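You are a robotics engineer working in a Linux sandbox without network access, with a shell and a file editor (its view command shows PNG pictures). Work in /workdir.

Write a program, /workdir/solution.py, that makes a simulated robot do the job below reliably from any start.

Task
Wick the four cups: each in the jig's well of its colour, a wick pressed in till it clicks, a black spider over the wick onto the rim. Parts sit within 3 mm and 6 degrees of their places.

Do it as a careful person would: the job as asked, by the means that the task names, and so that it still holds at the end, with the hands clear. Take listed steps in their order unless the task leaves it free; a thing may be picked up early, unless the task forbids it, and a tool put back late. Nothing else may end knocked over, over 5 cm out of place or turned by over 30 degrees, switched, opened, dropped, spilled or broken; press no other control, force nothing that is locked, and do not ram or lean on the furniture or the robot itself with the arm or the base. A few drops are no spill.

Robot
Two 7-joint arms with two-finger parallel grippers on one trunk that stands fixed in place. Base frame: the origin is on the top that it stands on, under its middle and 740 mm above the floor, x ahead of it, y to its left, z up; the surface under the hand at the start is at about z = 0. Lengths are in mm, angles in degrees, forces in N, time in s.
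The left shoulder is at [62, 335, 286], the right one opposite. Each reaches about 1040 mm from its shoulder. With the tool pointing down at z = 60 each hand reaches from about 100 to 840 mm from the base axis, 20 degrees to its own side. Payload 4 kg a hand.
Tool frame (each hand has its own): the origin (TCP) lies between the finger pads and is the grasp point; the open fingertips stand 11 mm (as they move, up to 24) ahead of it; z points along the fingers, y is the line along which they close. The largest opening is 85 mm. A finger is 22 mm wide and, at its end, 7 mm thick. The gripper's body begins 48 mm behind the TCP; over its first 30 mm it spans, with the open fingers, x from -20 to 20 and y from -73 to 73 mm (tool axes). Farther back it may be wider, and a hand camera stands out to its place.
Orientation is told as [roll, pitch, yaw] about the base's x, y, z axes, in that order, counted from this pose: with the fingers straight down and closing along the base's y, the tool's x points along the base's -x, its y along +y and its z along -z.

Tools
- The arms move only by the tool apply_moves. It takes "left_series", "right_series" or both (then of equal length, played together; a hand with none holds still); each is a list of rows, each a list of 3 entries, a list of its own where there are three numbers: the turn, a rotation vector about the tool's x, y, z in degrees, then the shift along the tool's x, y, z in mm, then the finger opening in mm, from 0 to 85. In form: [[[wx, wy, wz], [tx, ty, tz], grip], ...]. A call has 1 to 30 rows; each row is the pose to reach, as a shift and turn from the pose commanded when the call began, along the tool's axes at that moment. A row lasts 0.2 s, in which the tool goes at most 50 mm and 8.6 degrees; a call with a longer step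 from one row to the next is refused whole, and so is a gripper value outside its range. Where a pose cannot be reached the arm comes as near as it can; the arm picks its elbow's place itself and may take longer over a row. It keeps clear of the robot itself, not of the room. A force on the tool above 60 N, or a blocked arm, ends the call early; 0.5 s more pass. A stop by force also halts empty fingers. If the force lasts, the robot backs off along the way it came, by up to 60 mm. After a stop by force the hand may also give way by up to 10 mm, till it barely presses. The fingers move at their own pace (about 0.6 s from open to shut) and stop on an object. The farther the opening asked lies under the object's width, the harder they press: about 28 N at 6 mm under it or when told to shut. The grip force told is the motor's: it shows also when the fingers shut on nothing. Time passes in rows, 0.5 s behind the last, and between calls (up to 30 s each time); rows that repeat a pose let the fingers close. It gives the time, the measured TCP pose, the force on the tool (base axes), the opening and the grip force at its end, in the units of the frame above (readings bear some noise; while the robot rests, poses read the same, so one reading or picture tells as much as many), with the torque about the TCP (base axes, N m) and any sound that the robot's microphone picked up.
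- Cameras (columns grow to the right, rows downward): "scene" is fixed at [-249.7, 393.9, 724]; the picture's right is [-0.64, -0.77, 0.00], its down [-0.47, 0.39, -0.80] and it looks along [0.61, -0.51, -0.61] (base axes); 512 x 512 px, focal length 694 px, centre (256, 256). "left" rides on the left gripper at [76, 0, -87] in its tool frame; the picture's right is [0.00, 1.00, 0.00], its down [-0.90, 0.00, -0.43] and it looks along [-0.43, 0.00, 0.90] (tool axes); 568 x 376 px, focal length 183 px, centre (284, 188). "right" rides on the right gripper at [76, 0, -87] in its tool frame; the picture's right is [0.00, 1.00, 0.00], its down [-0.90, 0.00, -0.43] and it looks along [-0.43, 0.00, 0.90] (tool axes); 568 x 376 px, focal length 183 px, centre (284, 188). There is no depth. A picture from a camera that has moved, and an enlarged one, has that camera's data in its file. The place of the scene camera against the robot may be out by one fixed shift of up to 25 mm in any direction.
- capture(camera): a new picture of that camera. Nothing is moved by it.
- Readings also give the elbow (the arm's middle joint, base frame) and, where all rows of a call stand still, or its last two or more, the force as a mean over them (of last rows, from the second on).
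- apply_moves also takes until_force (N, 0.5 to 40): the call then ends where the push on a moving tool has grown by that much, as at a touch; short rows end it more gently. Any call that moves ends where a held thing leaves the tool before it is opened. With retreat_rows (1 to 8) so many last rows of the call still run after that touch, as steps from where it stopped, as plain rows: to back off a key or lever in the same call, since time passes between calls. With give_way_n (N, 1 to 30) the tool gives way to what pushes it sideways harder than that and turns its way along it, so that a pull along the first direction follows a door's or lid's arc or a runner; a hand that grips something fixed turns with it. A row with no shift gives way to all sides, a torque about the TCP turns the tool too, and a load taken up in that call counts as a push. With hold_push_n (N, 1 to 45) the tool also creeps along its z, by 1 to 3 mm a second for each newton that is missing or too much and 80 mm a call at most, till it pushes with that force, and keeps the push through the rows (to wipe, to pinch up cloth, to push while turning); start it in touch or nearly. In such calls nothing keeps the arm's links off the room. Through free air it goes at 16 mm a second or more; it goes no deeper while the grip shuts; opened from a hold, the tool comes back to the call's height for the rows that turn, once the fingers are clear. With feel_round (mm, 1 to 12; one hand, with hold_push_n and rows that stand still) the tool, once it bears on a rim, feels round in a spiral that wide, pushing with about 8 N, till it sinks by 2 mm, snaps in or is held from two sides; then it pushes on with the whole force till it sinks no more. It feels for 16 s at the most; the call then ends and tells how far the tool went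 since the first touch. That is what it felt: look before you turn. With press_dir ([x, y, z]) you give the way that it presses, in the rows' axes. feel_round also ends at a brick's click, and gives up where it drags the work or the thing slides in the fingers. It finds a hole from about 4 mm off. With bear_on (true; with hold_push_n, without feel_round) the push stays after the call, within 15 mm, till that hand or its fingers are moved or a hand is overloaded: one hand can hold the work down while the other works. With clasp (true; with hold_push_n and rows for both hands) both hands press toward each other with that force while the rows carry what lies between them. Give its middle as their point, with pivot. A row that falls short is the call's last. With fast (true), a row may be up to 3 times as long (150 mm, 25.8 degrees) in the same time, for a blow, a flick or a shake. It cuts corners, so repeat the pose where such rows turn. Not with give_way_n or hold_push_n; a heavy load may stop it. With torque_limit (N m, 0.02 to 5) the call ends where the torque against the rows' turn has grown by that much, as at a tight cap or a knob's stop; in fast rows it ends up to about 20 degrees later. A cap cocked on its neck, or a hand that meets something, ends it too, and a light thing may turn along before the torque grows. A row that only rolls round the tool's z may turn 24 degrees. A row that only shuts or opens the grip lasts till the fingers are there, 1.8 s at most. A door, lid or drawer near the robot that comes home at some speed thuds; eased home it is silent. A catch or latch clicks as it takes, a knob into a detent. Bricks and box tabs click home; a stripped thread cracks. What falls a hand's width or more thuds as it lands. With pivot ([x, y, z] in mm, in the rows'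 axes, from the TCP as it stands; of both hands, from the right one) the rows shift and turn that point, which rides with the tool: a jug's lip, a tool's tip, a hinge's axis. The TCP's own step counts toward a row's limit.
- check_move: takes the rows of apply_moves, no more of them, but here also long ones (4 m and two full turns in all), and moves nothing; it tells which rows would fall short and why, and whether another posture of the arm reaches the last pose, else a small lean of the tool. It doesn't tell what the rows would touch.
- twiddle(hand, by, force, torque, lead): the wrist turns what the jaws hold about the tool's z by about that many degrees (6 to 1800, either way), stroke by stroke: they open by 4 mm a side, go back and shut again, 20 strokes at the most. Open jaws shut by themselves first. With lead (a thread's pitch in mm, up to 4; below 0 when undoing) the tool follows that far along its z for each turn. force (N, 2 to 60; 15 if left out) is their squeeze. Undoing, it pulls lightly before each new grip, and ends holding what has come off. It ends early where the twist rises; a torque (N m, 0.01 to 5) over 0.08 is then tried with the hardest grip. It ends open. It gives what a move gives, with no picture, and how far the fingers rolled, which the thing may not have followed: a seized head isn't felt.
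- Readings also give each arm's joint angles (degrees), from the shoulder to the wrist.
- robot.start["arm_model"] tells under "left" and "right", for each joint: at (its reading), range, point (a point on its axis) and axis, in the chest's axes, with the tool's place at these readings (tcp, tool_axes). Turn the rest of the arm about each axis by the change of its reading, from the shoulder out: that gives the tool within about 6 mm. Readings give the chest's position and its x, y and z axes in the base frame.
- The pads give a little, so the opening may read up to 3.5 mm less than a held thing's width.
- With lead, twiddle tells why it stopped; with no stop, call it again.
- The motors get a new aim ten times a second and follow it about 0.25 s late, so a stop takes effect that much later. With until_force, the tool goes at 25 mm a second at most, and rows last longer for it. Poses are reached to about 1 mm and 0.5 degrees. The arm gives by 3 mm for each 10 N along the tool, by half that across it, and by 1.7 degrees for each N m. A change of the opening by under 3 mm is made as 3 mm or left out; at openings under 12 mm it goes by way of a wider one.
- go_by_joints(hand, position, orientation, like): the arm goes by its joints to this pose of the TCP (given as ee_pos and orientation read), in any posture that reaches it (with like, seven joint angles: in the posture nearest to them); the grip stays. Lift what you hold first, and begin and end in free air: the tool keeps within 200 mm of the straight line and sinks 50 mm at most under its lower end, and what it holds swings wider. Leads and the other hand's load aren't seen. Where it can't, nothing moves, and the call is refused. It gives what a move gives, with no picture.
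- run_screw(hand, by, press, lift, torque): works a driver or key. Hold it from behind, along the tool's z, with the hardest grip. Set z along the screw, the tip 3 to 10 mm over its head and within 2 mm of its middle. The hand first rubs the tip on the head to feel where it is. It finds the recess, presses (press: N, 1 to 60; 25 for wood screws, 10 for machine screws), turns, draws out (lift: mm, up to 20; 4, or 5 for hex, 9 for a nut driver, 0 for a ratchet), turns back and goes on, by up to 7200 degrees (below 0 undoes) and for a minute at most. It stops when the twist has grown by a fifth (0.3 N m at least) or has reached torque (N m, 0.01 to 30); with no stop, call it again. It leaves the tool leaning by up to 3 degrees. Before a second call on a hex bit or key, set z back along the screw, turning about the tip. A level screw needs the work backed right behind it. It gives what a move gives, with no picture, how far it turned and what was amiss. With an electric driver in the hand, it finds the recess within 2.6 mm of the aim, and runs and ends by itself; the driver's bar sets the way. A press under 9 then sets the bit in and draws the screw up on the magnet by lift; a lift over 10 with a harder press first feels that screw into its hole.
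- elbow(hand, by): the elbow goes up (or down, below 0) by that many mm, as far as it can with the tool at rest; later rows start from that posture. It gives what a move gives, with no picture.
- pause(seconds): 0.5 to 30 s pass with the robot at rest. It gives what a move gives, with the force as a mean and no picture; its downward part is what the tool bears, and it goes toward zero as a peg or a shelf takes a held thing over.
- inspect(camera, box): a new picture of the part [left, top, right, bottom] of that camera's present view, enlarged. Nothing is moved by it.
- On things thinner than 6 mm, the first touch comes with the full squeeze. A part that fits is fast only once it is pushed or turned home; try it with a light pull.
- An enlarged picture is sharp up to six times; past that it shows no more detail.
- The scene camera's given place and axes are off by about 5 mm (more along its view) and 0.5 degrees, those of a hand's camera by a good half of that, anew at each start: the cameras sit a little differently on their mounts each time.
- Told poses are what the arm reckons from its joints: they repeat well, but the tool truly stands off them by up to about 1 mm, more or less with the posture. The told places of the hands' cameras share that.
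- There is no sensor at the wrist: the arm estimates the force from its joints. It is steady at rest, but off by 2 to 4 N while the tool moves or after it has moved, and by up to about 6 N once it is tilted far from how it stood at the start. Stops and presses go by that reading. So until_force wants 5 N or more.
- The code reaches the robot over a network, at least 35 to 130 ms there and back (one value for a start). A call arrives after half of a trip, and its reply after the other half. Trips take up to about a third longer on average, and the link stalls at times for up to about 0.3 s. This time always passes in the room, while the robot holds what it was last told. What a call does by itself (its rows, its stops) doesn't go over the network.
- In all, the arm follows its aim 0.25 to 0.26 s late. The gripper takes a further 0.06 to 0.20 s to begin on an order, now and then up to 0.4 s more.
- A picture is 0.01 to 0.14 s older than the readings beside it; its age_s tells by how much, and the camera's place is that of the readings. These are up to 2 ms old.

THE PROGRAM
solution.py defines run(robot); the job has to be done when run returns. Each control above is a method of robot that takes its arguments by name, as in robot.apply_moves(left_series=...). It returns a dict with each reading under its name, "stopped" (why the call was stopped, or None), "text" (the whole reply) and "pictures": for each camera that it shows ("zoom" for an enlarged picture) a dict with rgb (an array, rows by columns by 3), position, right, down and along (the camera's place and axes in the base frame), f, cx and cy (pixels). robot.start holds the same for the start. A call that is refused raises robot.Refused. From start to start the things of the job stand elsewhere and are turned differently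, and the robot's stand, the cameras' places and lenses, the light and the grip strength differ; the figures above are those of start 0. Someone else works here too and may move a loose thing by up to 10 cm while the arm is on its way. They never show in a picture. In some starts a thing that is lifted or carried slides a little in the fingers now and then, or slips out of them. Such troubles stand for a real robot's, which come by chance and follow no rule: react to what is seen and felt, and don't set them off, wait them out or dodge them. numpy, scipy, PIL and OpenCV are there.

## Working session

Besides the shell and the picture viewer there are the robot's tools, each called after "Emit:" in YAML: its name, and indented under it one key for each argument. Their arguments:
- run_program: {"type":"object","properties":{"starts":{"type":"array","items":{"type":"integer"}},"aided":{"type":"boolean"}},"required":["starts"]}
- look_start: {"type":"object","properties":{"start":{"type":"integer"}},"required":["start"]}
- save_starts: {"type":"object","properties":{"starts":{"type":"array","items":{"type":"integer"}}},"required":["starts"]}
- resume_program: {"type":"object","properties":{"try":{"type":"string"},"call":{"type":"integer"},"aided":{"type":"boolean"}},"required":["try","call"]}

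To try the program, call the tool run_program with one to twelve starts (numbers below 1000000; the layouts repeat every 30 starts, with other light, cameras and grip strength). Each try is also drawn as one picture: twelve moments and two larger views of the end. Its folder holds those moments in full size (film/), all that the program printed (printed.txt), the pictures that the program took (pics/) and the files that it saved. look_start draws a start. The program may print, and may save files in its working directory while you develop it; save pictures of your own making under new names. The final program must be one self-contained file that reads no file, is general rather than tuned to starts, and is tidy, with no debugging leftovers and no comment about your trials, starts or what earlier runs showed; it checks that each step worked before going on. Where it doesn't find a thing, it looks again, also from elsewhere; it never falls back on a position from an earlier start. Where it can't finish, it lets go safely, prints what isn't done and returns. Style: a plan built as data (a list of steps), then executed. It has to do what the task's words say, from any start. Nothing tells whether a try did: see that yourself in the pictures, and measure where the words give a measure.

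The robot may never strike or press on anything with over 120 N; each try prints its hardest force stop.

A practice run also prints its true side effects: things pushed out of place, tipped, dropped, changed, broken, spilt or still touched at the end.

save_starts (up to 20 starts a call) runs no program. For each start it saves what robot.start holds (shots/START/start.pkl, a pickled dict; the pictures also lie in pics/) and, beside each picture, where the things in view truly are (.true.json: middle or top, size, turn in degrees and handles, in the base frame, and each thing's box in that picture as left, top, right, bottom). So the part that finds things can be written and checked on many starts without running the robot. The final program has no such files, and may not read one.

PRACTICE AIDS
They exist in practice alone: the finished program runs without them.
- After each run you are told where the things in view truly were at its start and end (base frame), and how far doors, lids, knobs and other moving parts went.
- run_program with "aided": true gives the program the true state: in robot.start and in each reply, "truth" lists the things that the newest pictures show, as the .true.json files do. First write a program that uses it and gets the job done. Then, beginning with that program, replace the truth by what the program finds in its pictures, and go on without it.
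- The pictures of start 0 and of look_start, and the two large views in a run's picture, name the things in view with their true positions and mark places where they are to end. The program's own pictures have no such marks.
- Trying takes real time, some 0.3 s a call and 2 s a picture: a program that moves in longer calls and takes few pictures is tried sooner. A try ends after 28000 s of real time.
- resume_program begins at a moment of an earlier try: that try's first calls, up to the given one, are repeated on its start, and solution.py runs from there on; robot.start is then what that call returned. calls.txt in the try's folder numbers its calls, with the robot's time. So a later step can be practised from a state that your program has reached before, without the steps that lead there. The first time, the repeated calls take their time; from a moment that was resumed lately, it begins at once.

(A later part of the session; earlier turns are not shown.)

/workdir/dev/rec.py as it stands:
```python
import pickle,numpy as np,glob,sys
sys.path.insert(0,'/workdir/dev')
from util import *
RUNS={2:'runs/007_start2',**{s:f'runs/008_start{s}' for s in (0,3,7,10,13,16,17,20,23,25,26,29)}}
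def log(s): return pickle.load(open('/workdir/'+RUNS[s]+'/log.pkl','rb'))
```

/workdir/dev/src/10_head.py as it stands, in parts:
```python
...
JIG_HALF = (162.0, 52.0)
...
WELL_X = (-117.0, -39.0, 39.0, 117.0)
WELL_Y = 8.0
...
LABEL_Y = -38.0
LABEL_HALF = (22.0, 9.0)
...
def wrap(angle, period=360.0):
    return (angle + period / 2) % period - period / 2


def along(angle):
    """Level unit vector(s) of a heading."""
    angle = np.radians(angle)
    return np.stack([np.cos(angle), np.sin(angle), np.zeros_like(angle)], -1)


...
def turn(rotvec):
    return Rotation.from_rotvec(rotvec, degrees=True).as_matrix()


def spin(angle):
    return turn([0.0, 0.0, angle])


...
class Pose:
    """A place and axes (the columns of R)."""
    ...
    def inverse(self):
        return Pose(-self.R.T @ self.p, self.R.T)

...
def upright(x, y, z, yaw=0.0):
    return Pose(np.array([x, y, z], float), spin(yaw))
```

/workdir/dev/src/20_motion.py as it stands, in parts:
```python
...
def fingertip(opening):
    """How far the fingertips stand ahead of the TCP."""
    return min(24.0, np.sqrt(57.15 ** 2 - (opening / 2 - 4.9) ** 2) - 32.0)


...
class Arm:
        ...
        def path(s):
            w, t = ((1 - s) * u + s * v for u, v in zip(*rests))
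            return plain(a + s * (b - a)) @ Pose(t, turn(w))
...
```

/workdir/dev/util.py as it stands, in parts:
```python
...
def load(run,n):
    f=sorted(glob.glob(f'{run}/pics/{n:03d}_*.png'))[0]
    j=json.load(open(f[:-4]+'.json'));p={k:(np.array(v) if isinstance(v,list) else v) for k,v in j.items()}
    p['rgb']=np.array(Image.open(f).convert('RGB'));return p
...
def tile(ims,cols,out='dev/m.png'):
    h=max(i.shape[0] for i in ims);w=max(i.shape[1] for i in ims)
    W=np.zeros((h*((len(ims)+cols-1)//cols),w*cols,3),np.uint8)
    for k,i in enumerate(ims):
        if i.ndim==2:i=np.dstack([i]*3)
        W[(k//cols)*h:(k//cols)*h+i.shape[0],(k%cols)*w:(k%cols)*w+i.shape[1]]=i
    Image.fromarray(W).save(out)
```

View /workdir/dev/m.png

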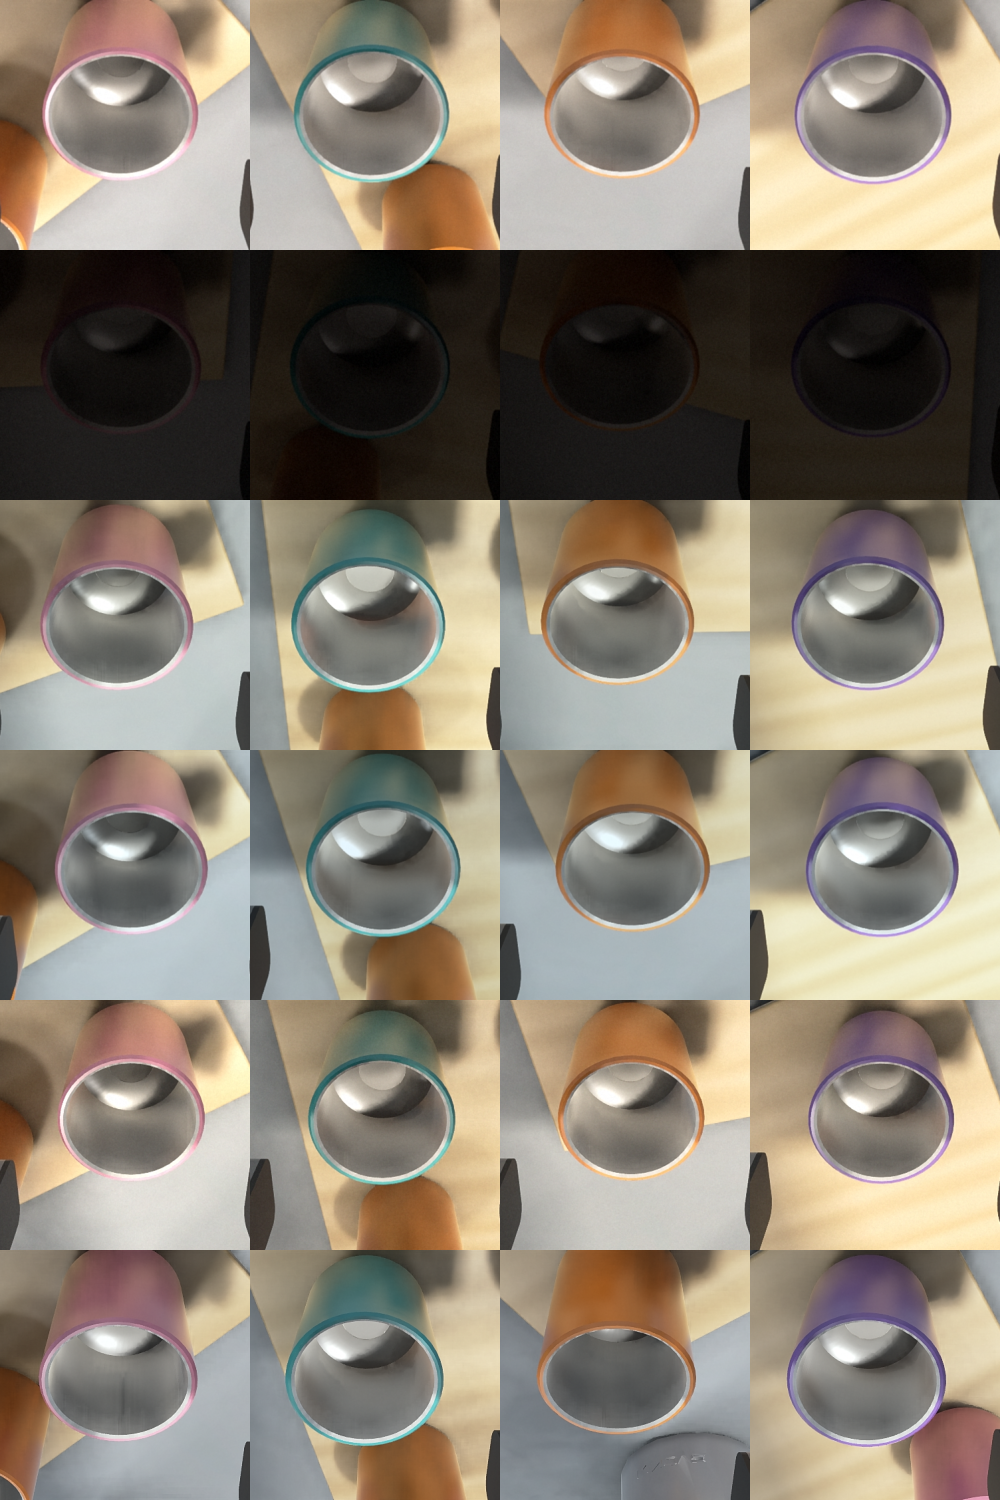

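```bash
cd /workdir && python3 - <<'E'
import sys;sys.path.insert(0,'dev')
from rec import *
for s in RUNS:
    L=log(s)
    print(s,' '.join(f"{e['side'][0]}{int(np.percentile(e['pic']['rgb'][:250],70))}" for e in L[:40:2]),'|',' '.join(f"{int(np.percentile(e['pic']['rgb'][:250],70))}" for e in L[40::5]))
L=log(3)
print([ (e['tag'][:6],int(np.percentile(e['pic']['rgb'][:250],70)),[int(np.percentile(z['rgb'],70)) for z in e['zooms']]) for e in L[:20]])
import json
for s in list(range(32))+[39]:
    d=pickle.load(open(f'shots/{s}/start.pkl','rb'));print(s,[int(np.percentile(d['pictures'][c]['rgb'][:250],70)) for c in ('scene','left','right')],end='; ')
E
```

```text
2 l177 l157 l186 r188 r192 l180 l175 l185 l165 l171 l193 l185 l171 l190 l173 l175 l163 r179 r185 r182 | 194 182 213 167 187 180 189 212 182
0 l178 l185 l179 r175 r192 l181 l185 l178 l175 l171 l202 l199 l176 l183 l172 l193 l171 r197 r175 r188 | 203 199 194 177 186 208 167 189 191
3 l24 l24 l19 r175 r205 l22 l27 l21 l22 l23 l21 l25 l24 l21 l23 l22 l20 r181 r185 r173 | 176 205 204 177 182 172 177 186 202
7 l179 l163 l180 r161 r176 l172 l174 l176 l169 l163 l176 l184 l173 l187 l172 l159 l183 r185 r172 r193 | 186 195 198 180 189 189 179 181 161
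10 l162 l166 l171 r180 r203 l157 l142 l147 l149 l151 l164 l154 l167 l166 l159 l149 l172 r182 r180 r186 | 179 190 188 172 179 188 171 172 162
13 l182 l178 l196 r186 r196 l180 l175 l206 l179 l175 l208 l192 l196 l193 l185 l190 l201 r184 r168 r200 | 184 192 206 178 173 177 203 187 188
16 l175 l184 l189 r171 r206 l185 l178 l178 l171 l193 l184 l167 l179 l183 l152 l165 l167 r182 r155 r191 | 169 168 190 183 161 151 194 212 188
17 l199 l180 l201 r189 r226 l195 l184 l182 l180 l179 l191 l198 l187 l192 l194 l177 r172 r195 r212 r193 | 174 169 198 211 183 171 170 205 196
20 l159 l182 l188 r170 r180 l169 l169 l179 l164 l161 l175 l159 l160 l177 l183 l154 l163 r176 r120 r189 | 180 187 187 163 172 173 179 171 147
23 l158 l152 l183 r175 r194 l163 l175 l156 l160 l141 l169 l165 l169 l175 l149 l150 l163 r176 r145 r170 | 163 173 186 159 159 184 178 181 162
25 l136 l141 l149 r178 r191 l145 l145 l147 l132 l151 l153 l144 l137 l145 l136 l134 l153 r188 r155 r191 | 186 194 189 178 167 190 178 183 154
26 l174 l175 l187 r186 r182 l162 l185 l176 l173 l190 l186 l184 l182 l168 l165 l180 r173 r171 r172 r168 | 172 155 173 184 170 172 154 164 184
29 l158 l147 l152 r162 r189 l167 l148 l166 l137 l147 l162 l152 l159 l155 l139 l152 l171 r171 r145 r176 | 171 184 182 168 142 171 189 179 133
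[('park', 24, []), ('park', 179, []), ('survey', 24, [22, 21, 25]), ('calib', 24, [22]), ('calib', 19, [21]), ('calib', 21, [21]), ('survey', 175, [183, 138, 186]), ('calib', 182, [178]), ('calib', 205, [174]), ('calib', 186, [163]), ('pick c', 22, [27]), ('grasp ', 19, [15]), ('lifted', 27, [21]), ('over c', 23, [15, 20]), ('near c', 21, [11]), ('placed', 19, [17]), ('pick c', 22, [19]), ('grasp ', 18, [12]), ('lifted', 23, [20]), ('over c', 25, [14, 23])]
0 [180, 176, 179]; 1 [183, 192, 182]; 2 [174, 173, 182]; 3 [163, 25, 181]; 4 [195, 178, 155]; 5 [160, 148, 163]; 6 [179, 183, 163]; 7 [174, 178, 179]; 8 [187, 142, 193]; 9 [190, 179, 137]; 10 [175, 161, 162]; 11 [156, 165, 164]; 12 [177, 133, 181]; 13 [144, 189, 184]; 14 [162, 133, 155]; 15 [197, 184, 181]; 16 [188, 181, 182]; 17 [153, 187, 201]; 18 [182, 153, 163]; 19 [183, 171, 126]; 20 [157, 174, 172]; 21 [163, 175, 154]; 22 [167, 174, 144]; 23 [163, 148, 170]; 24 [166, 156, 154]; 25 [166, 147, 181]; 26 [170, 176, 172]; 27 [134, 189, 174]; 28 [177, 170, 152]; 29 [157, 153, 185]; 30 [173, 165, 177]; 31 [183, 154, 179]; 39 [175, 179, 179]; 
```

```bash
cd /workdir && python3 - <<'E'
import sys;sys.path.insert(0,'dev')
from rec import *
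def nrm(i): return np.clip(i.astype(float)*190/np.percentile(i,80),0,255).astype(np.uint8)
ims=[]
for s in (3,25):
    L=log(s)
    e=L[2];ims+=[nrm(e['pic']['rgb']),nrm(e['zooms'][0]['rgb']),nrm(e['zooms'][1]['rgb']),nrm(L[3]['zooms'][0]['rgb'])]
    if s==3: print([z['f'] for z in e['zooms']]); print({k:v for k,v in e['pic'].items() if k!='rgb'})
tile(ims,2)
E
```

```text
[397.8, 461.8, 432.8]
{'position': array([392.6,  59.3, 428.4]), 'right': array([ 0.0041, -1.    , -0.001 ]), 'down': array([-0.9534, -0.0042,  0.3016]), 'along': array([-3.016e-01, -3.000e-04, -9.534e-01]), 'f': 183.0, 'cx': 284.0, 'cy': 188.0, 'age_s': 0.02}
```

View /workdir/dev/m.png

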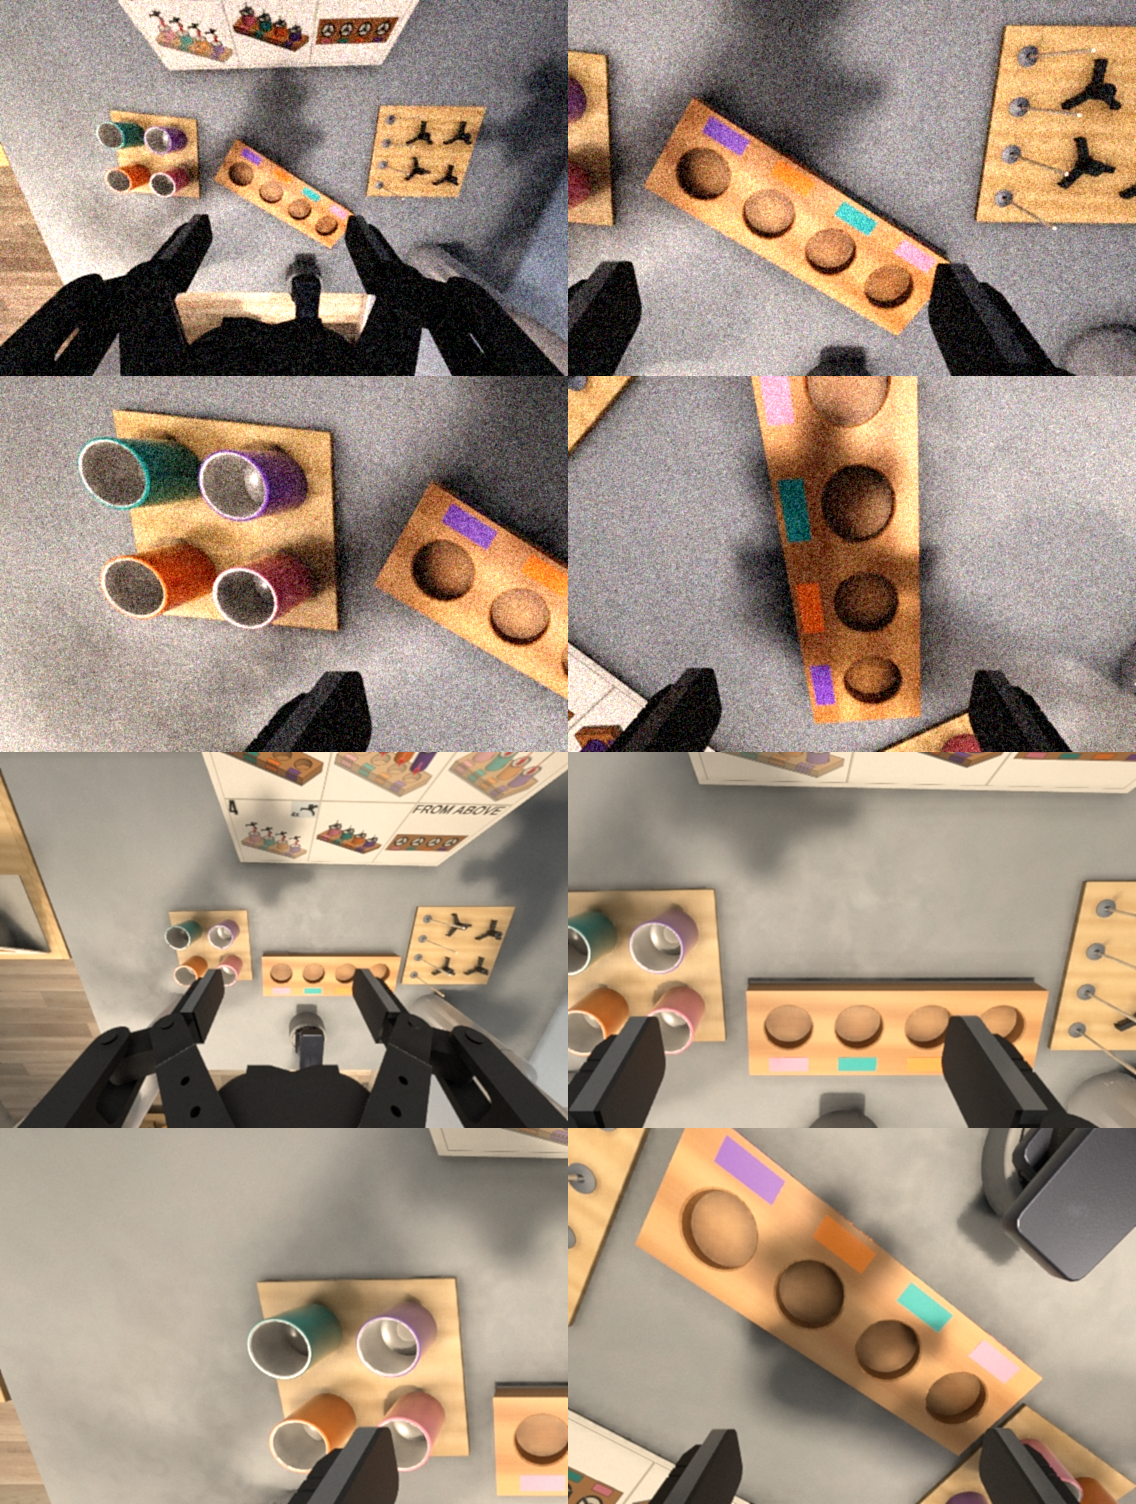

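```bash
cd /workdir && python3 - <<'E'
import sys;sys.path.insert(0,'dev')
from rec import *
ims=[]
def c(z): return cv2.resize(z['rgb'][:,96:472],(220,220),interpolation=cv2.INTER_AREA)
for s,i in ((0,0),(13,1),(20,2),(25,3),(29,1)):
    L=log(s)
    g=lambda t:[e for e in L if e['tag']==t][i]
    ims+=[c(g('pick wick')['zooms'][0]),c(g('grasp wick')['zooms'][0]),c(g('over wick')['zooms'][0]),c(g('over wick')['zooms'][1]),c(g('placed wick')['zooms'][0])]
tile(ims,5)
E
```

```text
(no output)
```

View /workdir/dev/m.png

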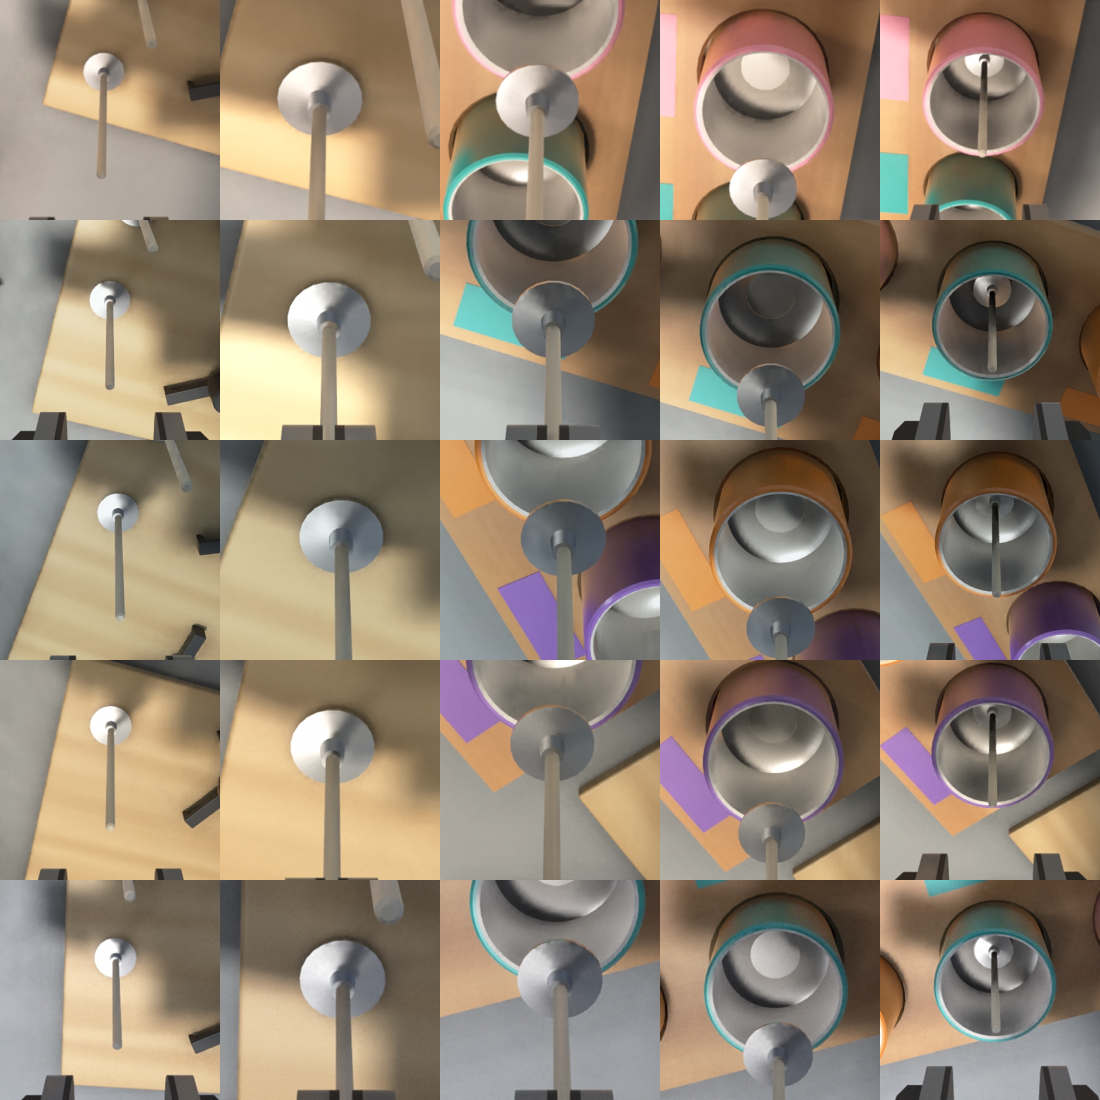

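```bash
cd /workdir && python3 - <<'E'
import sys;sys.path.insert(0,'dev')
from rec import *
ims=[]
def c(z): return cv2.resize(z['rgb'][:,96:472],(220,220),interpolation=cv2.INTER_AREA)
for s,i in ((2,0),(13,1),(20,0),(10,3),(17,1)):
    L=log(s)
    g=lambda t:[e for e in L if e['tag']==t][i]
    ims+=[c(g('pick spider')['zooms'][0]),c(g('grasp spider')['zooms'][0]),c(g('over spider')['zooms'][0]),c(g('over spider')['zooms'][1]),c(g('placed spider')['zooms'][0])]
tile(ims,5)
E
```

```text
(no output)
```

View /workdir/dev/m.png

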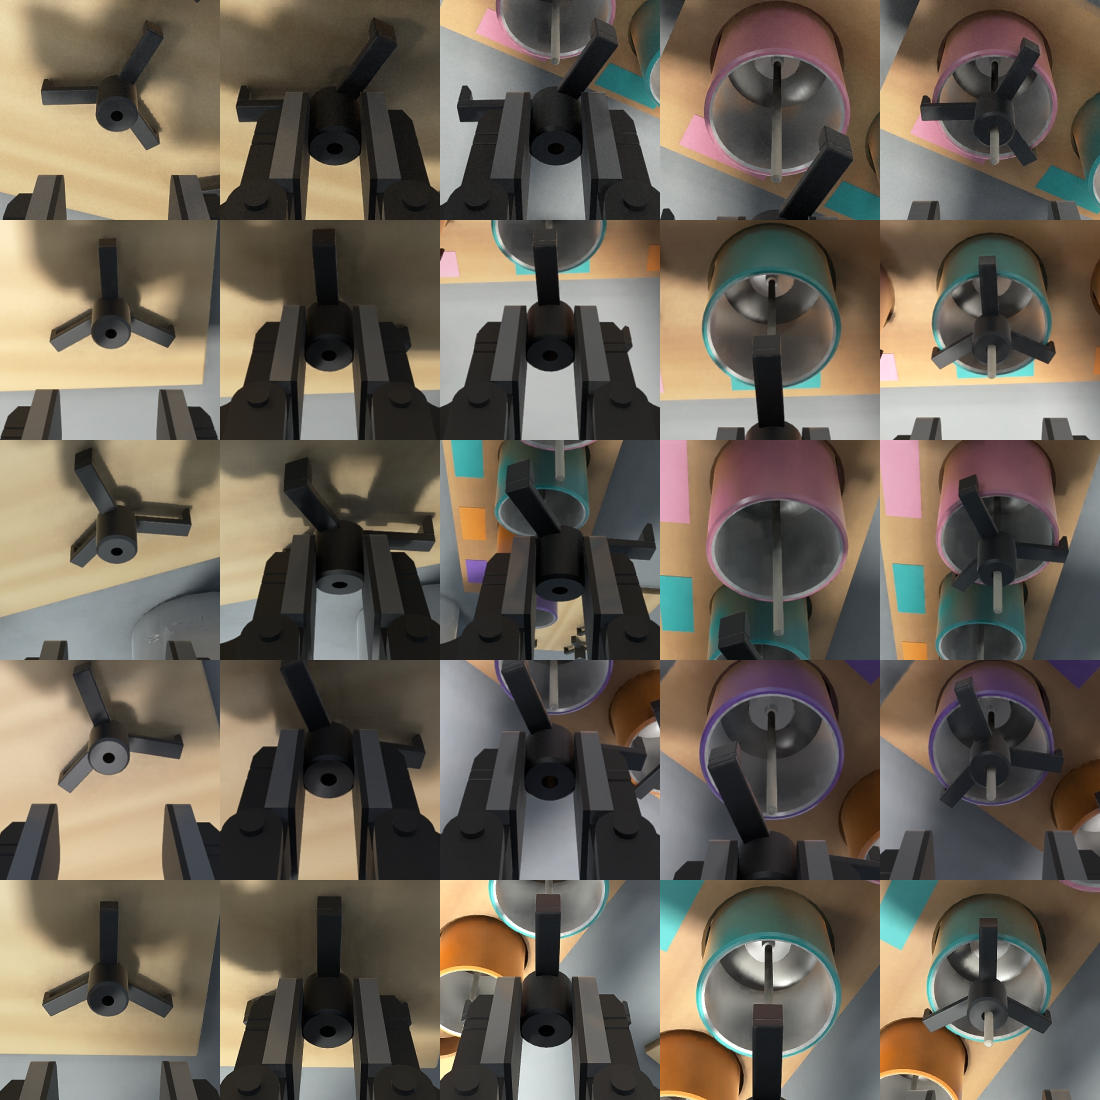

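```bash
cd /workdir && cat > dev/src/30_vision.py <<'E'


# ---------------------------------------------------------------- shapes

def ring(radius, z, x=0.0, y=0.0):
    """A closed level circle."""
    return radius * along(np.linspace(0.0, 360.0, 41)) + [x, y, z]


def rectangle(half, z, x=0.0, y=0.0):
    corners = np.array([[1, 1, 0], [-1, 1, 0], [-1, -1, 0], [1, -1, 0], [1, 1, 0]])
    return corners * [half[0], half[1], 0.0] + [x, y, z]


def lathe(*profile):
    """The corners of a convex round body with the given (radius, z) profile."""
    return np.vstack([ring(radius, z)[:-1] for radius, z in profile])


def box(x, y, z):
    return np.array([[a, b, c] for a in x for b in y for c in z], float)


def dots(curve, spacing):
    """Evenly spaced points of a curve, and its direction at each."""
    length = np.append(0.0, np.cumsum(np.linalg.norm(np.diff(curve, axis=0), axis=1)))
    count = max(2, int(length[-1] / spacing))
    at = (np.arange(count) + 0.5) * length[-1] / count
    piece = np.searchsorted(length, at) - 1
    direction = (curve[piece + 1] - curve[piece]) / np.diff(length)[piece, None]
    return curve[piece] + direction * (at - length[piece])[:, None], direction


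def any_edge(step):
    return np.linalg.norm(step, axis=-1)


def dark_inside(step):
    return step[..., 0]


def bright_inside(step):
    return -step[..., 0]


def colour_edge(step):
    return np.linalg.norm(step * [0.3, 1.0, 1.0], axis=-1)


@dataclass
class Shape:
    """Convex solids whose joint silhouette shows, and closed curves that show from above.

    contrast tells how much a step of colour, from inside to outside, looks like its edge.
    """
    solids: list
    marks: list
    contrast: callable
    spacing: float

    def placed(self, pose):
        return [pose.points(solid) for solid in self.solids]


def gripper_solids(opening):
    """Convex solids in the tool frame that cover what the hand's camera sees of the gripper."""
    tip, inner = fingertip(opening), opening / 2
    knuckle = box((-16, 16), (inner - 1, inner + 25), (tip - 43, tip - 60))
    finger = [box((-12, 12), (inner - 0.5, inner + 9), (tip + 1, tip - 43)),
              np.vstack([box((-9, 9), (inner + 5, inner + 15), (tip - 8,)),
                         box((-15, 15), (inner + 5, inner + 28), (tip - 45,))]),
              np.vstack([knuckle, box((-21, 21), (5, 50), (-85, -100))]),
              np.vstack([knuckle, box((-15, 15), (50, 75), (-65, -100))])]
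    return finger + [solid * [1, -1, 1] for solid in finger] + [box((-38, 38), (-45, 45), (-66, -130))]


# ---------------------------------------------------------------- pictures

TO_SHADE_AND_HUE = np.array([[1 / 3, 1 / 3, 1 / 3], [0.71, -0.71, 0.0], [0.41, 0.41, -0.82]], np.float32)


class View:
    """A picture with its camera and the solids that block its sight.

    Colours are logarithms (shade and two hue axes), so that shadow and colour cast only add to them.
    """

    def __init__(self, picture, mount, blinds=()):
        axes = np.column_stack([picture[name] for name in ("right", "down", "along")])
        self.told = Pose(np.array(picture["position"], float), axes)
        self.eye = self.told @ mount
        self.f, self.middle = float(picture["f"]), np.array([picture["cx"], picture["cy"]], float)
        rgb = np.asarray(picture["rgb"], np.float32)
        self.size = np.array(rgb.shape[1::-1])
        rgb = rgb * (190.0 / max(float(np.percentile(rgb, 80)), 4.0))
        grain = float(np.median(np.abs(rgb - cv2.GaussianBlur(rgb, (0, 0), 1.5))))
        self.blur = float(np.clip(0.5 + 0.13 * grain, 0.7, 2.2))
        self.colour = np.log(cv2.GaussianBlur(rgb, (0, 0), self.blur) + 25.0) @ TO_SHADE_AND_HUE.T
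        self.faint = 0.04 + 0.006 * grain
        self.open = np.ones(rgb.shape[:2], np.uint8)
        for solid in blinds:
            if self.depth(solid).max() > 10.0:
                hull = cv2.convexHull(np.clip(self.project(solid), -2e4, 2e4).astype(np.int32))
                cv2.fillConvexPoly(self.open, hull, 0)

    def depth(self, points):
        return (points - self.eye.p) @ self.eye.R[:, 2]

    def project(self, points):
        local = (points - self.eye.p) @ self.eye.R
        return self.middle + self.f * local[..., :2] / np.maximum(local[..., 2:], 5.0)

    def scale(self, points):
        """Pixels to the millimetre."""
        return self.f / np.maximum(self.depth(points), 5.0)

    def read(self, pixels, image=None):
        grid = np.clip(pixels - 0.5, -9.0, 9e3).astype(np.float32).reshape(len(pixels), -1, 2)
        values = cv2.remap(self.colour if image is None else image, grid, None, cv2.INTER_LINEAR,
                           borderMode=cv2.BORDER_REPLICATE)
        return values.reshape(pixels.shape[:-1] + values.shape[2:])

    def shows(self, pixels):
        inside = np.all((pixels > 3.0) & (pixels < self.size - 3.0), axis=-1)
        column, row = np.moveaxis(np.clip(pixels, 0, self.size - 1).astype(int), -1, 0)
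        return inside & (self.open[row, column] > 0)

    def colour_at(self, points):
        """The middle colour at those of the points that show, or None."""
        pixels = self.project(points)
        seen = self.shows(pixels)
        return np.median(self.read(pixels[seen]), axis=0) if seen.sum() >= 3 else None

    def outline(self, shape, pose):
        """The shape's edge points that show (in its own frame), their normals in the picture,
        and the share of its outline that they make up."""
        hulls = [solid[cv2.convexHull(self.project(pose.points(solid)).astype(np.float32),
                                      returnPoints=False)[:, 0]] for solid in shape.solids]
        curves = [np.vstack([hull, hull[:1]]) for hull in hulls] + shape.marks
        polygons = [self.project(pose.points(curve)) for curve in curves]
        found, whole = [], 0
        for index, (curve, polygon) in enumerate(zip(curves, polygons)):
            points, direction = dots(curve, shape.spacing)
            pixels = self.project(pose.points(points))
            tangent = self.project(pose.points(points + 0.1 * direction)) - pixels
            sense = np.sign(cv2.contourArea(polygon.astype(np.float32), oriented=True))
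            normals = sense * tangent[:, ::-1] * [1, -1] / (np.linalg.norm(tangent, axis=1)[:, None] + 1e-9)
            free = np.ones(len(points), bool)
            for other in range(len(hulls)):
                if index < len(hulls) and other != index:
                    free &= ~enclosed(pixels + 2.0 * normals, polygons[other])
            whole += free.sum()
            free &= self.shows(pixels) & self.shows(pixels + 3.0 * normals)
            found.append(np.hstack([points, normals])[free])
        found = np.vstack(found)
        return found[:, :3], found[:, 3:], len(found) / max(whole, 1)

    def edges(self, points, normals, reach, contrast, keep=5):
        """The likeliest edges across each outline point: their offsets in pixels, and weights."""
        half = int(np.ceil(reach * np.median(self.scale(points)))) + 3
        offsets = np.arange(-half, half + 1.0)
        probes = self.project(points)[:, None] + offsets[:, None] * normals[:, None]
        profile = self.read(probes)
        strength = contrast(profile[:, 2:] - profile[:, :-2]) * (0.6 + 0.6 * self.blur)
        before, here, after = strength[:, :-2], strength[:, 1:-1], strength[:, 2:]
        peak = (here > before) & (here >= after) & (here > 0) & self.shows(probes[:, 2:-2])
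        place = offsets[2:-2] + 0.5 * (before - after) / np.minimum(before - 2 * here + after, -1e-6)
        weight = peak * here ** 2 / (here ** 2 + self.faint ** 2)
        best = np.argsort(-weight, axis=1)[:, :keep]
        return np.take_along_axis(place * peak, best, 1), np.take_along_axis(weight, best, 1)


def enclosed(points, polygon):
    """Which points lie in a closed convex polygon."""
    side, to = np.diff(polygon, axis=0), points[:, None] - polygon[:-1]
    cross = side[:, 0] * to[..., 1] - side[:, 1] * to[..., 0]
    return np.all(cross >= 0, axis=1) | np.all(cross <= 0, axis=1)


# ---------------------------------------------------------------- fitting a shape to pictures

@dataclass
class Sighting:
    """A fitted pose, the share of its visible outline that lies on edges, the share that is
    visible, and for each view the matched points, normals, pixels and weights."""
    pose: Pose
    support: float = 0.0
    seen: float = 0.0
    matches: list = field(default_factory=list)


def freedom(x=0.0, y=0.0, z=0.0, roll=0.0, pitch=0.0, yaw=0.0):
    """How far a pose may be off, along and about the axes of a frame."""
    return np.array([x, y, z, roll, pitch, yaw], float)


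def nudged(pose, frame, change):
    """The pose shifted along, and turned about, the axes of a frame."""
    return frame @ Pose(change[:3], turn(change[3:])) @ frame.inverse() @ pose


def consensus(slopes, offsets, weights, blur, drift, spread, rng):
    """The change, in units of the prior's spread, that lays most outline points on an edge."""
    def agreement(changes, width):
        miss = offsets - (changes @ slopes.T)[..., None]
        return miss, weights * np.exp(-0.5 * (miss / (width * blur[:, None])) ** 2)

    def merit(changes, width):
        return (agreement(changes, width)[1].max(-1).mean(-1)
                - 0.004 * np.sum((changes + drift) ** 2, axis=1))
    changes = rng.uniform(-1.0, 1.0, (600 if spread > 0.5 else 60, len(drift))) * 1.6 * spread
    changes[0] = 0.0
    width = max(1.0, 0.25 * spread * np.median(np.linalg.norm(slopes, axis=1) / blur))
    changes = changes[np.argsort(-merit(changes, width))[:12]]
    for width in np.geomspace(width, 1.0, 8):
        miss, fit = agreement(changes, width)
        fit = fit / (fit.sum(-1, keepdims=True) + 0.15) / (width * blur[:, None]) ** 2 / 4.0
        normal = np.einsum("sn,ni,nj->sij", fit.sum(-1), slopes, slopes) + np.eye(len(drift))
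        pull = (fit * miss).sum(-1) @ slopes - changes - drift
        changes = changes + np.linalg.solve(normal, pull[..., None])[..., 0]
    best = changes[np.argmax(merit(changes, 1.0))]
    return best, agreement(best[None], 1.0)[1][0]


def fit(shape, guess, views, leeway, frame=None):
    """Lay a shape's outline on the edges in the views, starting from a guess with that leeway."""
    frame = frame or Pose(guess.p)
    axes = np.diag(leeway)[leeway > 0]
    drift, rng = np.zeros(len(axes)), np.random.default_rng(0)
    sighting = Sighting(guess)
    for spread in (1.0, 0.3, 0.1):
        pose, rows, shares = sighting.pose, [], []
        for view in views:
            points, normals, share = view.outline(shape, pose)
            shares.append(share)
            if len(points) < 12:
                continue
            pixels, scale = view.project(pose.points(points)), view.scale(pose.points(points))
            moved = [nudged(guess, frame, drift @ axes + 0.05 * axis).points(points) for axis in axes]
            slopes = 20.0 * np.sum((view.project(np.array(moved)) - pixels) * normals, axis=-1).T
            reach = 1.0 + 1.8 * spread * np.percentile(np.linalg.norm(slopes, axis=1) / scale, 80)
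            offsets, weights = view.edges(pose.points(points), normals, reach, shape.contrast)
            blur = np.hypot(0.55 + 0.2 * view.blur, 0.25 * scale)
            rows.append((slopes, offsets, weights, blur, (view, points, normals, pixels)))
        if not rows:
            return Sighting(guess)
        change, agreed = consensus(*(np.concatenate([row[k] for row in rows]) for k in range(4)),
                                   drift, spread, rng)
        drift = drift + change
        sighting = Sighting(nudged(guess, frame, drift @ axes), float(agreed.max(1).mean()), max(shares))
    for (_, offsets, _, _, (view, points, normals, pixels)), part in zip(
            rows, np.split(agreed, np.cumsum([len(row[0]) for row in rows]))):
        chosen = np.take_along_axis(offsets, part.argmax(1)[:, None], 1)
        sighting.matches.append((view, points, normals, pixels + chosen * normals, part.max(1)))
    return sighting


def likely_places(view, curves, level, centre, radius, pixel, yaws=(0.0,), count=8, weights=(1, 1, 1)):
    """Where level curves lie best on a view's edges, for a thing standing at that level."""
    steps = np.arange(-radius, radius + pixel, pixel)
    x, y = np.meshgrid(centre[0] + steps, centre[1] + steps)
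    ground = np.stack([x, y, np.full_like(x, level + np.vstack(curves)[:, 2].mean())], -1)
    pixels = view.project(ground)
    shown = view.shows(pixels) & (view.depth(ground) > 30.0)
    if not shown.any():
        return []
    shrink = pixel * float(np.median(view.scale(ground[shown])))
    top = view.read(pixels, cv2.GaussianBlur(view.colour, (0, 0), max(0.3, 0.5 * shrink))) * weights
    gx, gy = (cv2.Sobel(top, -1, a, 1 - a) / 4.0 for a in (1, 0))
    power = (np.sum(gx ** 2 + gy ** 2, -1) + view.faint ** 2) / (cv2.erode(shown.astype(np.uint8), None) + 1e-9)
    fields = [(np.sum(gx ** 2 - gy ** 2, -1) / power).astype(np.float32),
              (np.sum(2 * gx * gy, -1) / power).astype(np.float32)]
    points, direction = (np.vstack(part) for part in zip(*(dots(curve, pixel) for curve in curves)))
    half = int(np.linalg.norm(points[:, :2], axis=1).max() / pixel) + 2
    best, best_yaw = np.zeros(x.shape, np.float32), np.zeros(x.shape)
    for yaw in yaws:
        column, row = np.rint(points @ spin(yaw).T / pixel + half).astype(int).T[:2]
        across = 2 * (np.arctan2(direction[:, 1], direction[:, 0]) + np.radians(yaw + 90.0))
        score = np.zeros_like(best)
        for edge_field, wave in zip(fields, (np.cos(across), np.sin(across))):
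            kernel = np.zeros((2 * half + 1,) * 2, np.float32)
            np.add.at(kernel, (row, column), wave / len(points))
            score += cv2.filter2D(edge_field, -1, kernel, borderType=cv2.BORDER_CONSTANT)
        best_yaw[score > best] = yaw
        best = np.maximum(best, score)
    rows, columns = np.nonzero((best == ndimage.maximum_filter(best, 7)) & (best > 0.12))
    order = np.argsort(-best[rows, columns])[:count]
    return [upright(x[r, c], y[r, c], level, best_yaw[r, c]) for r, c in zip(rows[order], columns[order])]
E
cat > dev/v.py <<'E'
import sys,time;sys.path.insert(0,'/workdir/dev')
from rec import *
for f in ('10_head','20_motion','30_vision'): exec(open(f'/workdir/dev/src/{f}.py').read())
ID=Pose(np.zeros(3))
def mk(e,k=None,mount=ID,extra=()):
    tool=Pose(e['p'],e['R'])
    return View(e['pic'] if k is None else e['zooms'][k],mount,[tool.points(s) for s in gripper_solids(e['width'])]+list(extra))
def nrm(i): return np.clip(i.astype(float)*190/np.percentile(i,80),0,255).astype(np.uint8)
def draw(pic,view,shape=None,pose=None,col=(255,0,0),im=None,s=1):
    if im is None:
        im=cv2.resize(nrm(pic['rgb']),None,fx=s,fy=s,interpolation=cv2.INTER_CUBIC)
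        for c in cv2.findContours(view.open,cv2.RETR_LIST,cv2.CHAIN_APPROX_NONE)[0]: cv2.polylines(im,[(c*s).astype(np.int32)],True,(0,255,0))
    if shape is not None:
        P,n,_=view.outline(shape,pose)
        for u in view.project(pose.points(P)): cv2.circle(im,(int((u[0]*s-.5)*16),int((u[1]*s-.5)*16)),12,col,-1,cv2.LINE_AA,4)
    return im
def tj(e):
    j=[t for t in e['truth'] if t['name']=='wicking jig'];return upright(*j[0]['centre'][:2],0,j[0]['yaw']) if j else None
def tpose(t):
    c=np.array(t['centre'],float)
    if t['name']=='wick spider': c=c-spin(t['yaw'])@[0,6.1,0]
    return upright(c[0],c[1],t['foot_top_z'][0],t['yaw']+90)
E
cat > dev/t1.py <<'E'
exec(open('/workdir/dev/v.py').read())
JIG=Shape([],[rectangle(JIG_HALF,32)]+[rectangle(LABEL_HALF,32,x,LABEL_Y) for x in WELL_X]+[ring(27,32,x,WELL_Y) for x in WELL_X],any_edge,5.)
for s in RUNS:
    L=log(s);out=[]
    for e in L:
        if e['tag']=='survey':
            t=time.time();v=mk(e,0);T=tj(e)
            C=likely_places(v,JIG.marks,0,(280,0),330,3.,np.arange(0,360,3.),4);t1=time.time()-t
            F=[fit(JIG,c,[v],freedom(4,4,4,.5,.5,2)) for c in C]
            b=max(F,key=lambda f:f.support*f.seen**.5)
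            out.append(f"{np.round(b.pose.p-T.p,1)} {wrap(b.pose.yaw-T.yaw):.1f} {[round(f.support,2) for f in F]} seen {b.seen:.2f} t{t1:.1f} {time.time()-t:.1f} b{v.blur:.1f}")
    print(s,' | '.join(out))
L=log(13);ims=[]
for tag in('survey','grasp cup','over spider','pick wick'):
    e=[e for e in L if e['tag']==tag][0];v=mk(e);ims.append(draw(e['pic'],v,JIG,tj(e)))
tile(ims,2)
E
python3 dev/t1.py
```

```text
2 [-1.2 -1.7 -0.1] 0.1 [0.76, 0.62, 0.61, 0.57] seen 0.97 t0.8 1.0 b0.7 | [ 1.  -4.5  2.3] 0.1 [0.73, 0.59, 0.53, 0.64] seen 0.69 t0.8 1.0 b0.7
0 [4.6 1.8 0.9] 0.6 [0.73, 0.58, 0.61, 0.53] seen 0.84 t0.8 0.9 b0.7 | [-0.5  4.2 -3.2] 0.2 [0.71, 0.52, 0.55, 0.52] seen 0.98 t0.8 1.0 b0.7
3 [3.2 2.9 6.1] 0.0 [0.68, 0.53, 0.58, 0.47] seen 0.96 t0.8 1.0 b1.7 | [-3.6  2.8 -5.6] 0.4 [0.73, 0.48, 0.51, 0.38] seen 0.99 t0.8 1.0 b0.7
7 [-0.5  3.3 -0.6] -0.2 [0.78, 0.55, 0.74, 0.75] seen 0.91 t0.8 1.0 b0.7 | [ 1.5 -3.6  4.4] -0.1 [0.69, 0.63, 0.51, 0.65] seen 0.85 t0.8 1.0 b0.7
10 [ 2.3 -0.7 -0.2] 0.0 [0.75, 0.65, 0.59, 0.32] seen 1.00 t0.8 1.0 b0.7 | [7.7 2.6 3. ] -0.4 [0.79, 0.63, 0.68, 0.39] seen 0.86 t0.8 1.0 b0.7
13 [ 1.4 -1.8 -1.9] -0.6 [0.73, 0.5, 0.5, 0.43] seen 0.99 t0.8 1.0 b0.7 | [-1.5  0.6 -5.2] -0.6 [0.75, 0.59, 0.52, 0.58] seen 0.99 t0.8 1.0 b0.7
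16 [ 1.5 -8.9  1. ] 0.2 [0.73, 0.65, 0.53, 0.34] seen 0.94 t1.0 1.3 b0.7 | [-3.1 -3.7  2.2] -0.1 [0.73, 0.54, 0.65, 0.5] seen 0.78 t1.0 1.3 b0.7
17 [-2.2 -1.9 -7.2] -0.6 [0.7, 0.64, 0.54, 0.65] seen 0.86 t0.9 1.2 b0.7 | [-2.3  1.2  4.2] -0.3 [0.81, 0.56, 0.75, 0.34] seen 0.92 t0.9 1.2 b0.7
20 [2.7 5.4 1.9] 0.1 [0.74, 0.47, 0.52, 0.44] seen 0.77 t0.8 1.0 b0.7 | [-1.6 -2.5  0.3] -0.2 [0.73, 0.46, 0.62, 0.6] seen 0.88 t0.9 1.2 b0.7
23 [-2.7  5.4  1.1] -0.4 [0.78, 0.58, 0.68, 0.35] seen 1.00 t1.0 1.2 b0.7 | [0.8 2.4 0.6] -0.1 [0.72, 0.61, 0.49, 0.35] seen 0.99 t0.9 1.1 b0.7
25 [ 2.5 -1.7  1.7] 0.2 [0.74, 0.47, 0.51, 0.42] seen 0.76 t0.9 1.1 b0.7 | [ 2.8  0.1 -2.4] 0.1 [0.73, 0.42, 0.59, 0.6] seen 0.90 t0.9 1.1 b0.7
26 [-1.2  4.1  4.3] -0.0 [0.77, 0.53, 0.52, 0.46] seen 1.00 t0.9 1.1 b0.7 | [-0.5  4.8  6.4] 0.6 [0.78, 0.65, 0.55, 0.47] seen 0.92 t1.1 1.3 b0.7
29 [ 1.1 -0.1  4.8] -0.2 [0.69, 0.64, 0.48, 0.62] seen 0.94 t1.0 1.3 b0.7 | [-1.4 -1.   0.8] 0.2 [0.75, 0.66, 0.53, 0.63] seen 0.97 t1.1 1.3 b0.7
```

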